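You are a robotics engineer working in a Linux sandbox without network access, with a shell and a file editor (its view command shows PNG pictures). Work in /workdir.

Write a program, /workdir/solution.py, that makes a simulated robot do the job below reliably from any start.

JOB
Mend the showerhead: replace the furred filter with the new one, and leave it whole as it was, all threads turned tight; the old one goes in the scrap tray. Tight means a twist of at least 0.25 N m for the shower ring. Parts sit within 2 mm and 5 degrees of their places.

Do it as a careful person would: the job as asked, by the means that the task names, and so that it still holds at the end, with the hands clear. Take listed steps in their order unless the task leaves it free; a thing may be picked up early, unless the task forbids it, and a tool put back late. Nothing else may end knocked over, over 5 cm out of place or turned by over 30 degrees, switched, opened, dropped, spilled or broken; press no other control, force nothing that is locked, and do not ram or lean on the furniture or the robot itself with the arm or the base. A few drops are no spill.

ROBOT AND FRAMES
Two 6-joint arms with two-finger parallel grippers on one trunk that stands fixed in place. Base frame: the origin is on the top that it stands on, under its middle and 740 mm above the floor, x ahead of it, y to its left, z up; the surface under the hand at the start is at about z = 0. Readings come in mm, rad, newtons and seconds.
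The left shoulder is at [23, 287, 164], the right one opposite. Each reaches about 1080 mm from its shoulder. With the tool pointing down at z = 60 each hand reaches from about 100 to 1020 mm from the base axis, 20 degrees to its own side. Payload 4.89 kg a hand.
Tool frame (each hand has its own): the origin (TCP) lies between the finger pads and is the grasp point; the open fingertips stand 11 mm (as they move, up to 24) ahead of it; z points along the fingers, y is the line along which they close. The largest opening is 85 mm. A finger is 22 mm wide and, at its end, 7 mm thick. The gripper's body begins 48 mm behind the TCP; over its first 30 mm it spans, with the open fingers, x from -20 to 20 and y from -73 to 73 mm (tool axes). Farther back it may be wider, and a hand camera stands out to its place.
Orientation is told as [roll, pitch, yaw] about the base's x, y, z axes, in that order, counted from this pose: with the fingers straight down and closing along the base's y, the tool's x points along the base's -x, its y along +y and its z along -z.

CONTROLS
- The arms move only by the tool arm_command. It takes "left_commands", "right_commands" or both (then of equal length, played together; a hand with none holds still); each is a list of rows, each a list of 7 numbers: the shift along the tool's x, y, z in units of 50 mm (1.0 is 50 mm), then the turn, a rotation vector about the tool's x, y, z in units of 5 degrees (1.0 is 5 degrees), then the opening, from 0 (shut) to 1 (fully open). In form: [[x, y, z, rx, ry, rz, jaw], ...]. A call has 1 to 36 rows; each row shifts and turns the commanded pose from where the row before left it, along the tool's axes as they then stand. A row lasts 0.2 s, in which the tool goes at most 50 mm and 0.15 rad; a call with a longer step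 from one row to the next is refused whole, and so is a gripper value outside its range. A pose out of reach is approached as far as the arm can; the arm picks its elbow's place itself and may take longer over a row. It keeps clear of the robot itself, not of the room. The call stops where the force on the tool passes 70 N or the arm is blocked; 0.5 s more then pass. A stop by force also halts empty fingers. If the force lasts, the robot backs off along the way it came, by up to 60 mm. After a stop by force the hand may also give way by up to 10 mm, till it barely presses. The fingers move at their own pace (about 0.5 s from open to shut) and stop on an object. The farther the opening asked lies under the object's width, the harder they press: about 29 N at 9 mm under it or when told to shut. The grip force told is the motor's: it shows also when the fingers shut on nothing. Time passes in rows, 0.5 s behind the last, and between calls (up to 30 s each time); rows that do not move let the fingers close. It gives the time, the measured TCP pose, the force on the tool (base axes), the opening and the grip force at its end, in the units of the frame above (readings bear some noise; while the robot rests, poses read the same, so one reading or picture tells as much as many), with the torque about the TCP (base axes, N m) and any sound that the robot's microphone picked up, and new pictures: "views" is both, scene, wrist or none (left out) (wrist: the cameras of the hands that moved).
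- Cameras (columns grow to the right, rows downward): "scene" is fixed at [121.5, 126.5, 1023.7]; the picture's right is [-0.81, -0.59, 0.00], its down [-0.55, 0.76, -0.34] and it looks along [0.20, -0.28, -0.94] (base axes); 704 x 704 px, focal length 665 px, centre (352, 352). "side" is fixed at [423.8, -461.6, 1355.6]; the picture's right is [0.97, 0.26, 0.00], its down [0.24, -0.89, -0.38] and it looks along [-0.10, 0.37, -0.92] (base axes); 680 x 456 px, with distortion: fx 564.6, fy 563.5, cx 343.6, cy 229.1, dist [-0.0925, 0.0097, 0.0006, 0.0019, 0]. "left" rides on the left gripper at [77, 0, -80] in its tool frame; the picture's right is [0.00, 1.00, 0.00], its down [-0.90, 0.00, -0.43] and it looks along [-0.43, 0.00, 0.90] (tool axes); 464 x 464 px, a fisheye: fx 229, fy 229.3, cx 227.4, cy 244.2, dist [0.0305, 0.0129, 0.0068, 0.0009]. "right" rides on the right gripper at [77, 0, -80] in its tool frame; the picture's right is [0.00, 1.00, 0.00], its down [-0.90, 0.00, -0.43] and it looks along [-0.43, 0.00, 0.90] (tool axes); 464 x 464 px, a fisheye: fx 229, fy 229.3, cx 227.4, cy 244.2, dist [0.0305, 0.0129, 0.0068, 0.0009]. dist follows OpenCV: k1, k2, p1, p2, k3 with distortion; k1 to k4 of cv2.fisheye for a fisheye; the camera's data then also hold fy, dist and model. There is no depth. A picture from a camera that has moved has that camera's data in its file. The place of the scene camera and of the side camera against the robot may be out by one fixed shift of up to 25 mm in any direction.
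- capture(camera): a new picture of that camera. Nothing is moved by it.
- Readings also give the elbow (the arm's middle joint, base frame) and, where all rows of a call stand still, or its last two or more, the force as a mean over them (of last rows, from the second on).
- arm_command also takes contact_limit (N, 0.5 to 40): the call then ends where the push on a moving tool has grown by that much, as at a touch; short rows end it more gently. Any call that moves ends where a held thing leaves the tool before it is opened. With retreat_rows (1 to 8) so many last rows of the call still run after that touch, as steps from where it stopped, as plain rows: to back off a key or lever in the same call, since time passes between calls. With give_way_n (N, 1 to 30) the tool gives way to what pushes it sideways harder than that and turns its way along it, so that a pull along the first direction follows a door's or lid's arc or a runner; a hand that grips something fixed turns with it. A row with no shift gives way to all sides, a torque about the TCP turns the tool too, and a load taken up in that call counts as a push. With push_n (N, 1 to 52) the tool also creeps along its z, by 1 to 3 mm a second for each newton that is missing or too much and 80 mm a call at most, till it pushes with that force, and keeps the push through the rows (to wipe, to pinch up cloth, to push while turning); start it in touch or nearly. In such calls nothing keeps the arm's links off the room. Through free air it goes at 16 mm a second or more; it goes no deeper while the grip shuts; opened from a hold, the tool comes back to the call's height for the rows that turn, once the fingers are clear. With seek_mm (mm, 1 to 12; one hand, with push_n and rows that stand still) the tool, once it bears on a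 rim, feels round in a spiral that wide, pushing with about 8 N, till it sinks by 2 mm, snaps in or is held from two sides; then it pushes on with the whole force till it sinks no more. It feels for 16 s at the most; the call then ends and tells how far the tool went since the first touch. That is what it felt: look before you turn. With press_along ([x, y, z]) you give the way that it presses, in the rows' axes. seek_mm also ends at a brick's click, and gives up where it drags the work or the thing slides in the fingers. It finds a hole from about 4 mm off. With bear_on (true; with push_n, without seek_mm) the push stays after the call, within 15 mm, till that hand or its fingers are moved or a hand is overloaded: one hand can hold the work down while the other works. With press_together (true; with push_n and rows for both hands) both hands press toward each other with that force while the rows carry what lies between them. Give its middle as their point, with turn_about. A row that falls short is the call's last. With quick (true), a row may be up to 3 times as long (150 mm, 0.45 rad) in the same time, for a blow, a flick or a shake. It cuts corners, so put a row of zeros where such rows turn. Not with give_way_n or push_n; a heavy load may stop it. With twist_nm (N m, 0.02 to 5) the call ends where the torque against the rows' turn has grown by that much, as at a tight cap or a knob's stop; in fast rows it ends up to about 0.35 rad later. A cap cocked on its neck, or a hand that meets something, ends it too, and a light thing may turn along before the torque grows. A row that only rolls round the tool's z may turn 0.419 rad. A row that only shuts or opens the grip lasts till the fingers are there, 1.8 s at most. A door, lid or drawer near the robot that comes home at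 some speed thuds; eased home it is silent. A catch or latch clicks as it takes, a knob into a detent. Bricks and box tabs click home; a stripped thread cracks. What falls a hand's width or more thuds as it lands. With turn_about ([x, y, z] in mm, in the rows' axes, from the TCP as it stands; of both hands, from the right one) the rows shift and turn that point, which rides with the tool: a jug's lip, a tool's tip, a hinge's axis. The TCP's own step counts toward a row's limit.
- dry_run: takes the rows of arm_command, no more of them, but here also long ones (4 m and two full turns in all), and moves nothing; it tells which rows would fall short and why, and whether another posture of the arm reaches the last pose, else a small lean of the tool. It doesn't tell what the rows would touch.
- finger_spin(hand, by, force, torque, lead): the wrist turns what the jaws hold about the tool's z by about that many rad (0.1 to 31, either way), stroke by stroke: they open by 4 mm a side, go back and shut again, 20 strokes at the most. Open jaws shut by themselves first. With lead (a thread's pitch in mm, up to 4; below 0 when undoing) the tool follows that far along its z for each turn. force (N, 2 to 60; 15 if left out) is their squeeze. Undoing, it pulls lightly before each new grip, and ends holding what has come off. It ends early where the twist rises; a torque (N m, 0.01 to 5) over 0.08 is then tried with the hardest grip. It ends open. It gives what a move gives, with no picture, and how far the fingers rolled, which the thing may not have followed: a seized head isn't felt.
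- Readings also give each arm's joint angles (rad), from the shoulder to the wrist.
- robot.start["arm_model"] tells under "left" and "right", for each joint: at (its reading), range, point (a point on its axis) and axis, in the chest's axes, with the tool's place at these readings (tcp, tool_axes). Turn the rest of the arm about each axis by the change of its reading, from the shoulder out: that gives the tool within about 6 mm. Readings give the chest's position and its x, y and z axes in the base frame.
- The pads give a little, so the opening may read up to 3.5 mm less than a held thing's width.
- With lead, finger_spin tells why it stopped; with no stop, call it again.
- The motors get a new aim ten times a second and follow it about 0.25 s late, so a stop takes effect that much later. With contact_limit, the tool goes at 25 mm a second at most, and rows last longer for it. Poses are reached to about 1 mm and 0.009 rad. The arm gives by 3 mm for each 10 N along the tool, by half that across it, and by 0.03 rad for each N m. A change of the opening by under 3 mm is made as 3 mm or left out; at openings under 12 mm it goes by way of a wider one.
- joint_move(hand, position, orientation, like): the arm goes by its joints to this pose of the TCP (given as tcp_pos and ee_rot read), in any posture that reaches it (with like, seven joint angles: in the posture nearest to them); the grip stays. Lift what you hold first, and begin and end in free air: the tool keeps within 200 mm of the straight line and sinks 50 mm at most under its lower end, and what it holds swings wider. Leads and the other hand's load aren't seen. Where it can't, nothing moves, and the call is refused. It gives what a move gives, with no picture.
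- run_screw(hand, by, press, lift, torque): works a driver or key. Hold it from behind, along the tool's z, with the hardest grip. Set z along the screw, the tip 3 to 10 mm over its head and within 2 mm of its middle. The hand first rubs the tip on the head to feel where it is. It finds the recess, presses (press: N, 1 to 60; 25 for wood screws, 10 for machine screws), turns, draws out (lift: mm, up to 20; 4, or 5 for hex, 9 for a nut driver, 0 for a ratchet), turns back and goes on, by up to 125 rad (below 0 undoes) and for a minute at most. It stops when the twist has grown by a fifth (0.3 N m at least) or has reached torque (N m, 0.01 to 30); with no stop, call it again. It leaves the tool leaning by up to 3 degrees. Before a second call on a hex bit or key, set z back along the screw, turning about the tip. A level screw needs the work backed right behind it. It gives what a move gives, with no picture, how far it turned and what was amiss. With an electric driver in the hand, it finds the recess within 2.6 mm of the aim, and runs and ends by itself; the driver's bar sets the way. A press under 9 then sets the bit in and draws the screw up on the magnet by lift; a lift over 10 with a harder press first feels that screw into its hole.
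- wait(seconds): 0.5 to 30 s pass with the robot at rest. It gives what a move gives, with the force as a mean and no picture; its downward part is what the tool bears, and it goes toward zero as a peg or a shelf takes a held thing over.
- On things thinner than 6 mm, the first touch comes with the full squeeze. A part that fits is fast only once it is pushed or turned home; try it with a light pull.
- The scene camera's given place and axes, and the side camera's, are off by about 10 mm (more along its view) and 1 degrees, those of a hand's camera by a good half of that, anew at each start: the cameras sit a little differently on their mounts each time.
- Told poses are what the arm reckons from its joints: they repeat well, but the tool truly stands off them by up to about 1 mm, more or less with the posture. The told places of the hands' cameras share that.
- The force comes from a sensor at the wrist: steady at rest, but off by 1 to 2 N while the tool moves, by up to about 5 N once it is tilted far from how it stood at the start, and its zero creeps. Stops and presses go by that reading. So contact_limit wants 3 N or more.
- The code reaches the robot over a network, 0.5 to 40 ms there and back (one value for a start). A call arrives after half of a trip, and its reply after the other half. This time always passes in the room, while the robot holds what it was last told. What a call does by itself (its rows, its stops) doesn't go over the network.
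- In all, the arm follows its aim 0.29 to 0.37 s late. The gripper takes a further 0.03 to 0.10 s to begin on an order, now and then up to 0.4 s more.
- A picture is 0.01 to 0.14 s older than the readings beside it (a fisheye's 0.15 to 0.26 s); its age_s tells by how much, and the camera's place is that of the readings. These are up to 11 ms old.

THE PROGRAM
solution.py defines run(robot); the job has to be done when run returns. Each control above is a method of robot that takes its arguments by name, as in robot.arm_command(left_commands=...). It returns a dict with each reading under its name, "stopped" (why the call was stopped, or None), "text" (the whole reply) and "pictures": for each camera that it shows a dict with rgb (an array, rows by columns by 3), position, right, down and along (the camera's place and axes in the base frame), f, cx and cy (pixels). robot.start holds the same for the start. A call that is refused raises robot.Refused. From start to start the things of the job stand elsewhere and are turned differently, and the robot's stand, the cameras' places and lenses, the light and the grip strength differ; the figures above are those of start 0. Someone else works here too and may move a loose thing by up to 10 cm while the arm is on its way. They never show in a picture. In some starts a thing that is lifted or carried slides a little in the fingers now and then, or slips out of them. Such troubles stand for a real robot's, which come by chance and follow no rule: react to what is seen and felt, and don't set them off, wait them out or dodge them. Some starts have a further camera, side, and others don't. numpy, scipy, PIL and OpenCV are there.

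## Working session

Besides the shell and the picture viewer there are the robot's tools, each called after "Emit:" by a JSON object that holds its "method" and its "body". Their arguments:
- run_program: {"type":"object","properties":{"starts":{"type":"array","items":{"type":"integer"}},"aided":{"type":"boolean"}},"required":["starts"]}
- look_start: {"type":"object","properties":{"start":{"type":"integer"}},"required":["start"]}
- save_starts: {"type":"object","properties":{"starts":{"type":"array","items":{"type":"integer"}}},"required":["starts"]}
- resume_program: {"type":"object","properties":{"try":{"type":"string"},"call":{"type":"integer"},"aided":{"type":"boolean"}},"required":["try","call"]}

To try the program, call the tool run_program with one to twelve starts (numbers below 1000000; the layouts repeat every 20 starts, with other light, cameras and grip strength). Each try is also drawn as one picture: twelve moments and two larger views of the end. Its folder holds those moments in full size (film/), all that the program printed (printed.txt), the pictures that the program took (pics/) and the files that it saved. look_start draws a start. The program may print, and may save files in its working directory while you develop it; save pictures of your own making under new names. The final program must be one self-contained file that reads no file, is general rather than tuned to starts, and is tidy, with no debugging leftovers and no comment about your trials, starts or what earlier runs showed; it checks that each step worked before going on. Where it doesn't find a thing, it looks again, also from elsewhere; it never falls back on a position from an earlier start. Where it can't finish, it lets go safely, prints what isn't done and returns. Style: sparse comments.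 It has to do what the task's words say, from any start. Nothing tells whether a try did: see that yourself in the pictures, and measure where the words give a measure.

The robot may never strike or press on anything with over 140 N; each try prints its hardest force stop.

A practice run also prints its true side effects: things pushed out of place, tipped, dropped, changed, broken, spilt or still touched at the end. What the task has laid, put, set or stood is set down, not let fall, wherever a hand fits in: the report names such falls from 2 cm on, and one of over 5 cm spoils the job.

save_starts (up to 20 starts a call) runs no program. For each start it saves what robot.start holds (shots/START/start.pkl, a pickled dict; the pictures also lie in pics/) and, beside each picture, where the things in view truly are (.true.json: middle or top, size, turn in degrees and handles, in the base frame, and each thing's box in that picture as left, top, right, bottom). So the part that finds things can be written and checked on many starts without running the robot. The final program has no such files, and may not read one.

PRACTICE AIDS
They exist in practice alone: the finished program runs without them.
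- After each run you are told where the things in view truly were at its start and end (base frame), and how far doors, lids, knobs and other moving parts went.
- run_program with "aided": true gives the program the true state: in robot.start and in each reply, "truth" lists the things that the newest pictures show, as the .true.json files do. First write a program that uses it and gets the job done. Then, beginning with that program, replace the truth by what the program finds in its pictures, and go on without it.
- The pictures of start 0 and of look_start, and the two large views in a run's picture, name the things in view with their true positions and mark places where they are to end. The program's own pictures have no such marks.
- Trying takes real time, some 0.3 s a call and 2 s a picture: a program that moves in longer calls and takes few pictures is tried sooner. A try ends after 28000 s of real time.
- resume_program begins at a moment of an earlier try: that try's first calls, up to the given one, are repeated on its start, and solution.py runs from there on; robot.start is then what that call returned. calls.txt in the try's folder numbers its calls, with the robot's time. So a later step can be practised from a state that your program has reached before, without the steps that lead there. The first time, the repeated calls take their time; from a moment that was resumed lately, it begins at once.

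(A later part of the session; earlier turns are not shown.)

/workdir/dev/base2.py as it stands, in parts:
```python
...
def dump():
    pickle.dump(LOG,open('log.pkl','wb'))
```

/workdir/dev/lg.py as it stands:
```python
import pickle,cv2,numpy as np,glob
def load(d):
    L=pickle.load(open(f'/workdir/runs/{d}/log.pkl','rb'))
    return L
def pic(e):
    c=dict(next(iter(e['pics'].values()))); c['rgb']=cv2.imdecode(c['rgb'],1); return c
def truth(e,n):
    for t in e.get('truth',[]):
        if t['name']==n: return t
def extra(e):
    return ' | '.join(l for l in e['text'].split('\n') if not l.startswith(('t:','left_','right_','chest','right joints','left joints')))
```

View /tmp/a.png

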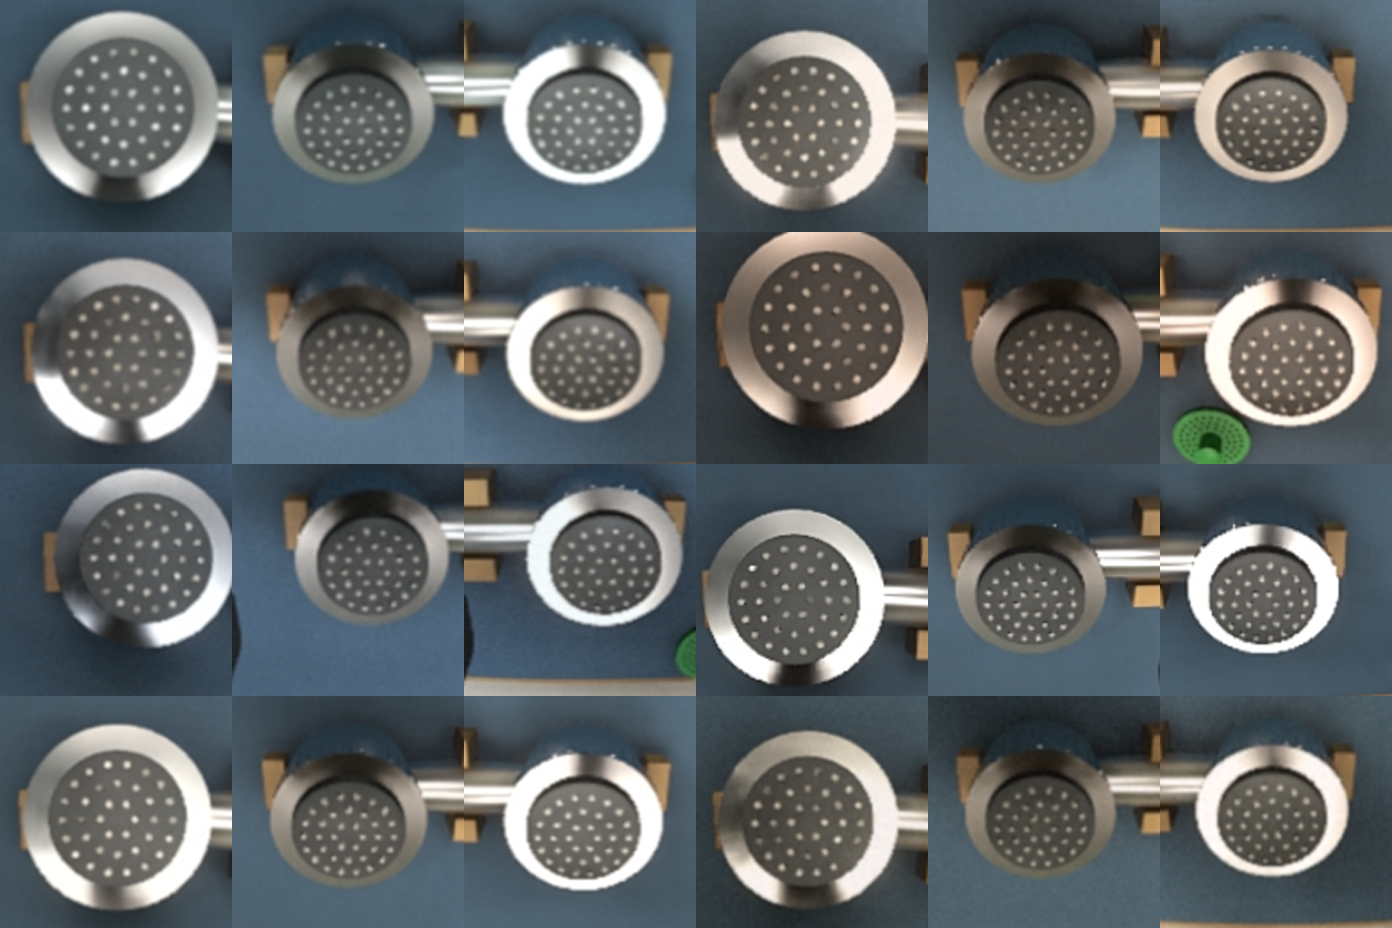

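```bash
cd /workdir/dev
cat > vis0.py <<'EOF'
import numpy as np, cv2
from scipy.optimize import least_squares
from scipy.spatial.transform import Rotation as Rot
def turn(v): return Rot.from_rotvec(v).as_matrix()
def tipped(t): return turn([t[0],t[1],0.0])
def tip_ahead(w): 
    return 11+57.15*(np.sqrt(1-(w/114.3-0.092)**2)-0.759)*0.96
class View:
    def __init__(s, pic, tcp, R, width, mount):
        s.pic=pic; s.tcp,s.R,s.width,s.mount=tcp,R,width,mount
        s.img=cv2.GaussianBlur(np.sqrt(pic['rgb'].astype(np.float32)+4),(0,0),0.7)
        s.axes=np.column_stack([pic['right'],pic['down'],pic['along']])
    def pose(s,m=None):
        m=s.mount if m is None else m
        return s.pic['position']+s.axes@m[:3], s.axes@turn(m[3:])
    def project(s,P,m=None):
        o,A=s.pose(m); q=(P-o)@A; c=s.pic
        r=np.hypot(q[...,0],q[...,1])+1e-9; t=np.arctan2(r,q[...,2]); k=c['dist']; t2=t*t
        d=t*(1+t2*(k[0]+t2*(k[1]+t2*(k[2]+t2*k[3]))))/r
        return np.stack([c['cx']+c['f']*d*q[...,0], c['cy']+c['fy']*d*q[...,1]],-1)
    def sample(s,img,uv):
        sh=uv.shape[:-1]; uv=uv.reshape(-1,sh[-1],2).astype(np.float32)
        return cv2.remap(img,uv[...,0],uv[...,1],cv2.INTER_CUBIC,borderMode=cv2.BORDER_REPLICATE).reshape(*sh,-1)
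    def clear(s,P):
        o,_=s.pose(); a=(P-s.tcp)@s.R; b=(o-s.tcp)@s.R
        ok=np.ones(P.shape[:-1],bool); tip=tip_ahead(s.width)
        for x in (12.5,6,0,-6,-12.5):
            t=(x-b[0])/np.where(abs(a[...,0]-b[0])<1e-6,1e-6,a[...,0]-b[0])
            y=abs(b[1]+t*(a[...,1]-b[1]))-s.width/2; z=b[2]+t*(a[...,2]-b[2])
            ok&=~((t>0)&(t<1)&(((z<tip+1.5)&(y>-1.2)&(y<10+0.7*(tip-z)))|(z<-25)))
        uv=s.project(P); h,w=s.img.shape[:2]
        return ok&(uv>5).all(-1)&(uv[...,0]<w-6)&(uv[...,1]<h-6)&(np.hypot(uv[...,0]-s.pic['cx'],uv[...,1]-s.pic['cy'])<0.55*w)
def outline(view, edges, solids, pose, n=72):
    a=np.arange(n)*2*np.pi/n; u=np.column_stack([np.cos(a),np.sin(a),0*a]); 
    P=np.vstack([u*r+[0,0,h] for r,h in edges]); U=np.tile(u,(len(edges),1)); idx=np.repeat(np.arange(len(edges)),n)
    A=tipped(pose[3:]); eye=(view.pose()[0]-pose[:3])@A
    d=eye-P; d/=np.linalg.norm(d,axis=1)[:,None]
    Q=P[:,None]+d[:,None]*np.arange(0.6,60,1.0)[:,None]; r=np.hypot(Q[...,0],Q[...,1]); z=Q[...,2]
    ok=view.clear(P@A.T+pose[:3])
    for r0,r1,z0,z1 in solids: ok&=~((r>r0+0.1)&(r<r1-0.1)&(z>z0+0.1)&(z<z1-0.1)).any(1)
    return P[ok],U[ok],idx[ok]
def normals(view,P,U,pose):
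    A=tipped(pose[3:]); uv=view.project(P@A.T+pose[:3])
    t=view.project((P+0.1*np.cross([0,0,1],U))@A.T+pose[:3])-uv; o=view.project((P+0.1*U)@A.T+pose[:3])-uv
    n=np.column_stack([t[:,1],-t[:,0]])/np.linalg.norm(t,axis=1)[:,None]
    return uv,n*np.sign((n*o).sum(1))[:,None]
def snap(view,uv,n,reach):
    s=np.arange(-reach-1,reach+1.01,0.25)
    prof=view.sample(view.img,uv[:,None]+n[:,None]*s[:,None])
    g=np.linalg.norm(prof[:,4:]-prof[:,:-4],axis=2); s=s[2:-2]
    peak=(g[:,1:-1]>=g[:,:-2])&(g[:,1:-1]>g[:,2:])
    sc=np.where(peak,np.sqrt(g[:,1:-1])*np.exp(-0.5*(s[1:-1]/reach)**2),0); k=sc.argmax(1)+1; i=np.arange(len(k))
    a,b,c=g[i,k-1],g[i,k],g[i,k+1]
    off=s[k]+0.125*np.clip((a-c)/np.minimum(a-2*b+c,-1e-6),-1,1)
    return off, np.where(sc.max(1)>0,b,0)
EOF
cat > t1.py <<'EOF'
from lg import *
from vis0 import *
import sys
def mk(e,m): return View(pic(e),e['p'],e['R'],e['w'],m)
def seek(v,edges,solids,pose,reach,step=1.0):
    P,U,_=outline(v,edges,solids,pose,48); uv,n=normals(v,P,U,pose)
    g=np.arange(-reach,reach+.01,step); D=np.stack(np.meshgrid(g,g,[0.]),-1).reshape(-1,3)
    q=v.project(P@tipped(pose[3:]).T+pose[:3]+D[:,None])
    G=np.linalg.norm(v.sample(v.img,q+n)-v.sample(v.img,q-n),axis=2)
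    sc=np.sqrt(G).mean(1); k=sc.argmax(); return pose+[*D[k],0,0]
def fit1(v,edges,solids,pose,free=(0,1,2)):
    pose=pose.copy(); free=list(free)
    for reach in (4,3,2,2):
        P,U,idx=outline(v,edges,solids,pose); uv,n=normals(v,P,U,pose); off,g=snap(v,uv,n,reach)
        T=uv+n*off[:,None]; w=np.clip(g/0.6,0,1)
        def res(x):
            p=pose.copy(); p[free]=x
            return ((v.project(P@tipped(p[3:]).T+p[:3])-T)*n).sum(1)*w
        pose[free]=least_squares(res,pose[free],loss='cauchy',f_scale=0.5).x
    return pose,(P,U,idx,T,n,w)
if __name__=='__main__':
  edges=[(29,58),(20.5,64)]; solids=[(0,29,43,58),(0,20.5,58,64)]
  cal={}
  for s in [0,2,3,4,5,6,7,8,9,10,11,12]:
    L=load(f'006_start{s}'); m=np.zeros(6); C=[e for e in L if e['tag']=='cal']; c=np.array(truth(C[0],'shower ring')['centre'],float); c[2]=0
    V=[mk(e,m) for e in C]; obs=[]
    for v in V:
        p=seek(v,edges,solids,np.array([*c,0,0]),14); p,o=fit1(v,edges,solids,p); obs.append(o)
    def res(x):
        out=[x[:3]/5*0.05,x[3:6]/0.01*0.05]
        for v,(P,U,idx,T,n,w) in zip(V,obs):
            Q=P+U*x[8:10][idx][:,None]+[x[6],x[7],0]; Q[:,2]+=x[10]*idx
            out.append(((v.project(Q,x[:6])-T)*n).sum(1)*w)
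        return np.concatenate(out)
    x=np.r_[np.zeros(6),c[:2],0,0,0]; x=least_squares(res,x,x_scale=[1,1,1,.01,.01,.01,1,1,1,1,1]).x
    r=least_squares(res,x,loss='cauchy',f_scale=0.5,x_scale=[1,1,1,.01,.01,.01,1,1,1,1,1]); x=r.x
    m[:]=x[:6]; cal[s]=m.copy()
    dev=[fit1(v,edges,solids,np.array([x[6],x[7],0,0,0]),(0,1))[0][:2]-x[6:8] for v in V]
    print(s,x[:3].round(1),np.degrees(x[3:6]).round(2),'pos',(x[6:8]-c[:2]).round(2),'geo',x[8:].round(2),'med',np.median(abs(r.fun)).round(2),'dev',np.linalg.norm(dev,axis=1).round(2))
  pickle.dump(cal,open('cal.pkl','wb'))
EOF
time python3 t1.py
```

```text
0 [-2.3  1.   0.4] [-0.53  0.22  0.08] pos [0.08 0.07] geo [ 0.4   0.03 -1.46] med 0.35 dev [0.95 0.3  0.54 0.59 0.61 0.66 0.78 0.38]
2 [ 5.5 -5.9  0.2] [-0.69 -0.09 -0.4 ] pos [0.25 0.38] geo [ 0.22  0.01 -1.21] med 0.26 dev [0.37 0.26 0.36 0.43 0.6  0.47 0.95 0.33]
3 [ 1.8 -0.2 -7. ] [-0.43  0.07  0.59] pos [0.31 0.1 ] geo [ 0.17 -0.04 -1.32] med 0.24 dev [0.52 0.07 0.14 0.56 0.64 0.43 0.71 0.03]
4 [0.9 0.  1.7] [-0.69 -0.28  0.05] pos [-0.08 -0.4 ] geo [ 0.4   0.04 -1.39] med 0.28 dev [0.69 0.25 0.4  0.83 0.6  0.61 1.13 0.19]
5 [-4.2 -1.  -4. ] [-0.26  0.72  0.15] pos [-0.22  0.21] geo [ 0.4  -0.04 -1.37] med 0.33 dev [1.11 0.07 0.36 0.63 0.62 0.61 0.82 0.26]
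6 [-2.9 -0.9  1.1] [-0.53  0.21  0.07] pos [-0.1  -0.44] geo [ 0.16 -0.04 -1.28] med 0.23 dev [0.69 0.02 0.26 0.56 0.57 0.56 0.78 0.03]
7 [-3.7  0.9 10.5] [-0.01 -0.45  0.26] pos [ 0.02 -0.36] geo [ 0.02  0.39 -4.64] med 0.58 dev [0.81 0.12 0.36 0.37 0.39 0.31 0.8  0.19]
8 [ 2.7 -4.8 -6. ] [0.19 0.28 0.92] pos [-0.69 -0.08] geo [ 0.24  0.05 -1.17] med 0.26 dev [0.56 0.13 0.24 0.48 0.59 0.69 0.96 0.18]
9 [-8.5  9.9 -5.9] [-0.11 -0.3  -0.1 ] pos [ 0.27 -0.14] geo [ 0.31  0.05 -1.49] med 0.34 dev [0.71 0.2  0.34 0.29 0.28 0.27 0.63 0.04]
10 [ 3.5 -1.8 -9.9] [0.26 0.63 0.7 ] pos [ 0.14 -0.06] geo [ 0.18 -0.   -1.29] med 0.24 dev [0.38 0.05 0.56 0.44 0.35 0.47 0.77 0.26]
11 [ 0.1 -0.7 -2.4] [ 0.43 -0.32 -0.11] pos [-0.2  -0.46] geo [ 0.2  -0.06 -1.44] med 0.26 dev [0.72 0.25 0.6  0.47 0.52 0.4  0.89 0.32]
12 [ 0.3  0.  -8.9] [-0.36  0.39  0.15] pos [0.59 0.08] geo [ 0.18 -0.03 -1.37] med 0.24 dev [0.77 0.04 0.42 0.51 0.34 0.57 0.81 0.04]
real	0m5.062s
user	0m6.659s
sys	0m0.228s
```

```bash
cd /workdir/dev; cat > t2.py <<'EOF'
from t1 import *
from PIL import Image
cal=pickle.load(open('cal.pkl','rb'))
edges=[(29.2,58),(20.5,62.7)]; solids=[(0,29.2,43,58),(0,20.5,58,62.7)]
def crop(v,c,items,half=60,sc=4):
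    u=v.project(np.array(c,float)); x0,y0=np.round(u-half).astype(int)
    im=cv2.copyMakeBorder(v.pic['rgb'],100,100,100,100,0)[y0+100:y0+100+2*half,x0+100:x0+100+2*half]
    im=cv2.resize(im,None,fx=sc,fy=sc,interpolation=cv2.INTER_CUBIC).copy()
    for pts,col in items:
        for p in pts: cv2.circle(im,tuple(np.round(((p-[x0,y0]+0.5)*sc-0.5)*16).astype(int).tolist()),14,col,-1,cv2.LINE_AA,4)
    return im
def sheet(ims,cols,out='/tmp/a.png'):
    ims=ims+[ims[0]*0]*(-len(ims)%cols); Image.fromarray(np.vstack([np.hstack(ims[i:i+cols]) for i in range(0,len(ims),cols)])).save(out)
if __name__=='__main__':
  ims=[]
  for s in [0,3,8,10]:
    L=load(f'006_start{s}'); C=[e for e in L if e['tag']=='cal']; c=np.array(truth(C[0],'shower ring')['centre'],float); c[2]=0
    for k,e in enumerate(C):
        v=mk(e,cal[s]); out=[]
        for E in (edges,edges[:1],edges[1:]):
            p,o=fit1(v,E,solids,np.array([*c,0,0]),(0,1,2)); out.append((p[:3]-c).round(2))
            if E is edges and s==3 and k in(1,2,3,4,5,7): ims.append(crop(v,c+[0,0,58],[(v.project(o[0]+p[:3]),(255,0,0)),(o[3],(0,255,0))],58))
        if s in (3,10): print(s,k,e['p'],e['left_ee_rot' if 0 else 'right_ee_rot'],*out)
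  sheet(ims,3)
EOF
python3 t2.py
```

```text
3 0 [299.9 -79.9 190.3] [0.0, 0.0, 0.0] [-0.62  0.05  1.98] [-0.43  0.04  1.82] [-1.38  0.14  3.12]
3 1 [376.6 -79.7 105.4] [0.0, 0.0, 0.0] [ 0.24  0.14 -0.91] [ 0.31  0.12 -0.52] [ 0.19  0.12 -1.31]
3 2 [299.7 -79.7 105.2] [0.0, 0.0, 0.0] [ 0.7   0.1  -0.06] [ 0.97  0.15 -0.48] [0.31 0.07 0.6 ]
3 3 [299.8 -79.6 105.6] [-0.001, 0.0, -1.571] [ 0.28  0.01 -0.25] [ 0.32 -0.04 -0.32] [ 0.2   0.09 -0.1 ]
3 4 [299.6 -79.4 105.1] [0.002, 0.0, 1.572] [ 0.18 -0.06  0.04] [ 0.21 -0.1   0.03] [ 0.12 -0.09  0.15]
3 5 [299.8 -79.9 105.5] [0.003, -0.002, -3.14] [ 0.07  0.16 -0.37] [-0.02  0.15 -0.45] [ 0.13  0.16 -0.32]
3 6 [299.5 -80.  190.2] [0.003, -0.002, -3.142] [1.09 0.02 1.3 ] [0.62 0.03 1.04] [2.89 0.01 4.34]
3 7 [299.6  -3.1 104.8] [0.002, -0.003, 1.572] [ 0.28  0.17 -0.35] [ 0.49  0.12 -0.03] [ 0.09  0.22 -0.72]
10 0 [299.8 -79.9 189.9] [0.0, 0.0, 0.0] [-0.9   0.08  2.39] [-0.36  0.02  1.69] [-1.84  0.16  3.89]
10 1 [376.9 -80.4 104.9] [0.0, 0.0, 0.0] [ 0.18 -0.12 -0.65] [ 0.25 -0.1  -0.56] [ 0.12 -0.15 -0.74]
10 2 [300.2 -80.5 104.6] [0.0, 0.0, 0.0] [ 0.28 -0.06 -0.34] [ 0.48 -0.06 -0.75] [-0.28 -0.04  0.66]
10 3 [300.3 -80.5 105. ] [-0.001, 0.0, -1.573] [ 0.12 -0.18 -0.06] [ 0.16 -0.38 -0.4 ] [0.1  0.21 0.58]
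10 4 [300.2 -80.2 104.5] [0.002, 0.0, 1.571] [0.14 0.02 0.16] [ 0.22  0.13 -0.14] [ 0.03 -0.25  0.66]
10 5 [300.1 -80.1 104.9] [0.004, -0.001, -3.136] [ 0.2  -0.08  0.05] [ 0.32 -0.12  0.28] [-0.11  0.01 -0.52]
10 6 [299.9 -80.3 190.1] [0.004, -0.001, -3.136] [0.8  0.07 0.91] [0.75 0.08 1.83] [2.41 0.07 2.72]
10 7 [299.6  -2.8 104.4] [0.003, 0.003, 1.574] [ 0.3  -0.15 -0.84] [ 0.42 -0.12 -0.85] [ 0.18 -0.16 -0.79]
```

View /tmp/a.png

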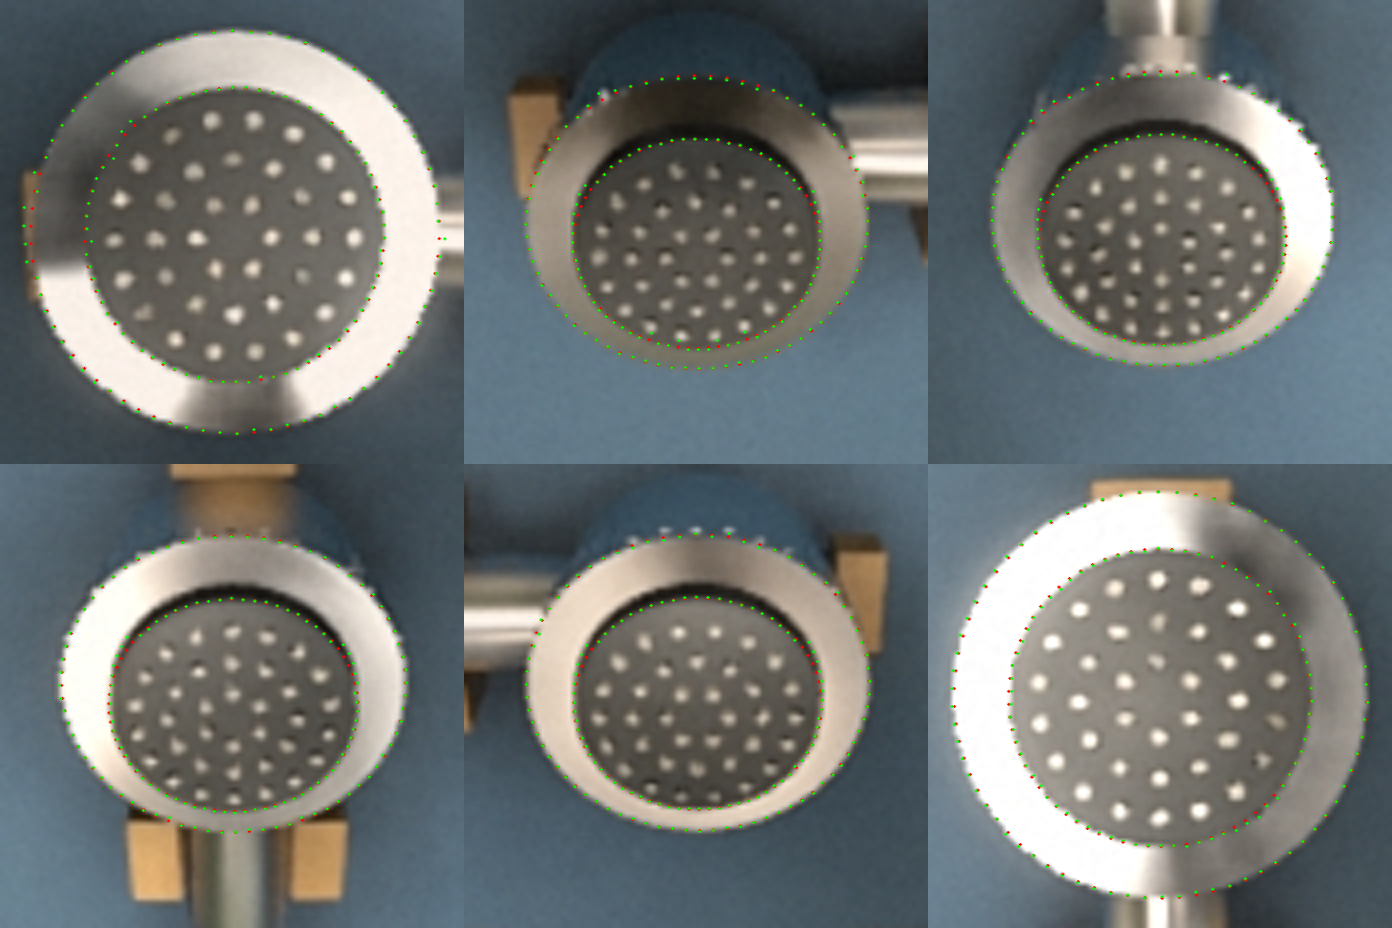

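```bash
cd /workdir/dev; cat > t3.py <<'EOF'
from t2 import *
M={'filter':('filter',12,['new_high','new_hover','new_down'],[(20.5,3),(20.5,0),(6,18)],[(0,20.5,0,3),(0,6,3,18)]),
'plate':('spray plate',12,['plate1_left','plate2_high','plate2_hover','plate2_down'],[(20.5,17),(24.5,9),(24.5,6)],[(0,20.5,0,17),(0,24.5,6,9)]),
'ring':('shower ring',12,['ring1_left','ring2_high','ring2_hover','ring2_down'],[(29,15),(21,15)],[(21,29,12,15),(26.5,29,0,12)]),
'open':('furred filter',12,['open_above','old_high','old_hover'],[(26,40),(21,40),(6,40)],[(21,26,0,40),(0,27,0,22),(0,6,0,40)]),
'plated':('spray plate',12,['plate1_high','plate1_hover'],[(20.5,51),(24.5,43),(24.5,40)],[(0,20.5,0,51),(0,24.5,40,43),(0,26,0,40)]),
}
ims=[]
for name,(tn,z0,tags,edges,solids) in M.items():
    out=[]
    for s in [0,2,3,5,6,8,9,10]:
        L=load(f'006_start{s}'); C=[e for e in L if e['tag'] in tags]; c=np.array(truth(C[-1],tn)['centre'],float)
        C=[e for e in C if truth(e,tn) and np.linalg.norm(truth(e,tn)['centre']-c)<1.5]; c[2]=z0
        V=[mk(e,cal[s]) for e in C]; obs=[]
        for v in V:
            p,o=fit1(v,edges,solids,np.array([*c,0,0]),(0,1)); obs.append(o)
            if s==3 and (v is V[0] or v is V[-1] or v is V[-2]): ims.append(crop(v,c+[0,0,edges[0][1]],[(v.project(o[0]+p[:3]),(255,0,0)),(o[3],(0,255,0))],58,3))
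        k=len(edges)
        def res(x):
            r=[x[2:]*0.1]
            for v,(P,U,idx,T,n,w) in zip(V,obs):
                Q=P+U*x[2:2+k][idx][:,None]+[x[0],x[1],z0]; Q[:,2]+=x[2+k:][idx]
                r.append(((v.project(Q)-T)*n).sum(1)*w)
            return np.concatenate(r)+0
        def res2(x): return np.r_[res(x),(x[:2]-c[:2])*3]
        x=least_squares(res2,np.r_[c[:2],np.zeros(2*k)],loss='cauchy',f_scale=0.5).x; x[:2]-=c[:2]; out.append(x)
    print(name,edges,np.median(out,0).round(2),np.std(out,0).round(2))
sheet(ims,4)
EOF
python3 t3.py
```

```text
filter [(20.5, 3), (20.5, 0), (6, 18)] [ 1.93  0.01  0.43  0.31  0.12 -1.29  0.84 -2.77] [1.9  0.1  0.41 0.44 0.22 3.38 3.08 2.69]
plate [(20.5, 17), (24.5, 9), (24.5, 6)] [-0.06  0.12  0.09 -0.04  0.08 -0.13  0.09 -0.66] [0.62 0.38 0.15 0.19 0.18 0.91 1.04 1.21]
ring [(29, 15), (21, 15)] [ 0.04 -0.11  0.14 -0.12  0.11 -0.1 ] [0.36 0.36 0.08 0.07 0.2  0.22]
open [(26, 40), (21, 40), (6, 40)] [ 0.13  0.25 -0.77 -0.27  0.09  0.35 -0.07 -0.93] [0.52 0.43 0.08 0.05 0.05 0.42 0.41 0.36]
plated [(20.5, 51), (24.5, 43), (24.5, 40)] [ 0.01  0.02  0.01  0.24 -0.01  0.06 -1.21  0.22] [0.02 0.36 0.1  0.16 0.16 0.64 0.65 0.64]
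```

View /tmp/a.png

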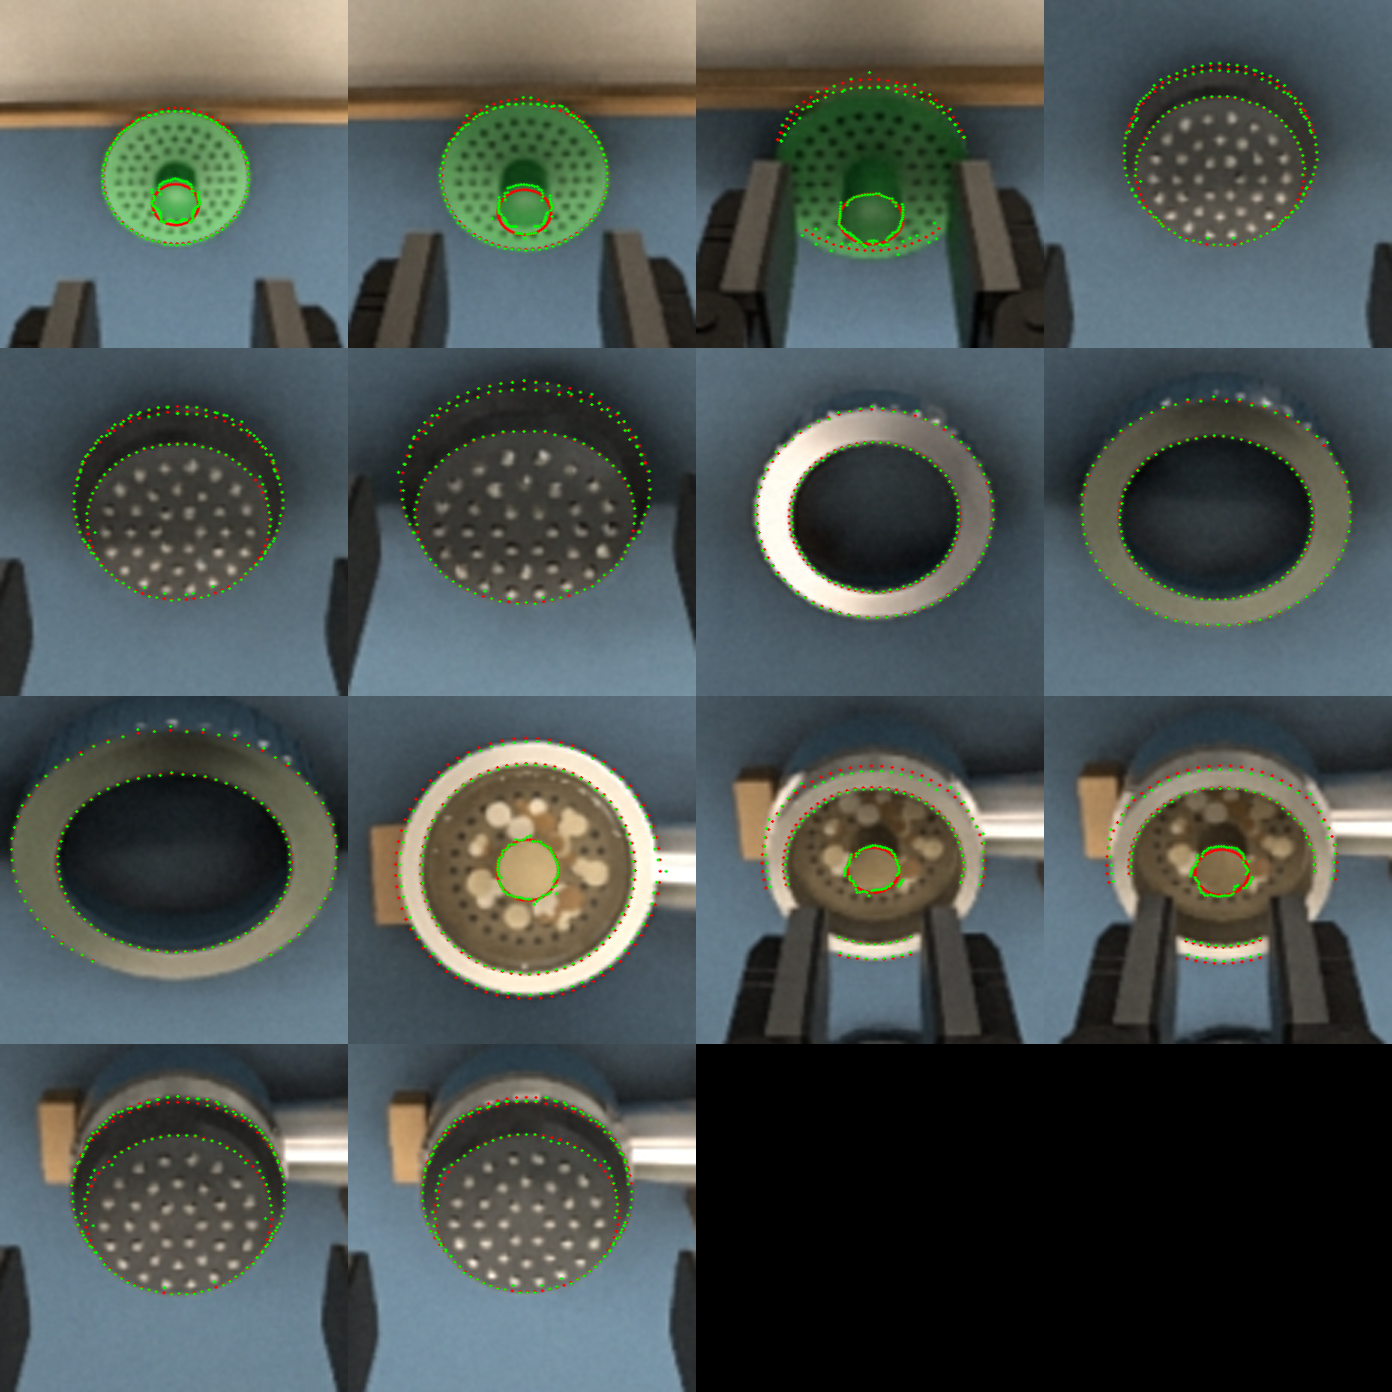

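```bash
cd /workdir/dev; cat > t4.py <<'EOF'
from t2 import *
import json
ims=[]
for s in (1,4,8,3):
    im=np.array(Image.open(f'../shots/{s}/pics/000_scene.png').convert('RGB')); b=[t for t in json.load(open(f'../shots/{s}/pics/000_scene.true.json'))['things'] if t['name']=='filter'][0]['box']
    ims.append(cv2.resize(cv2.getRectSubPix(im,(58,58),((b[0]+b[2])/2,(b[1]+b[3])/2)),(348,348),interpolation=cv2.INTER_CUBIC))
L=load('006_start12')
for e in [e for e in L if e['tag'] in('tilted','empty_hover')]:
    ims.append(crop(mk(e,cal[12]),[85,-137,19],[],29,6))
L=load('006_start3')
for e in [e for e in L if e['tag'] in('empty_above','new_grip','new_over','new_touch')]:
    ims.append(crop(mk(e,cal[3]),truth(e,'filter')['centre'],[],58,3))
sheet(ims,4)
EOF
python3 t4.py
```

```text
(no output)
```

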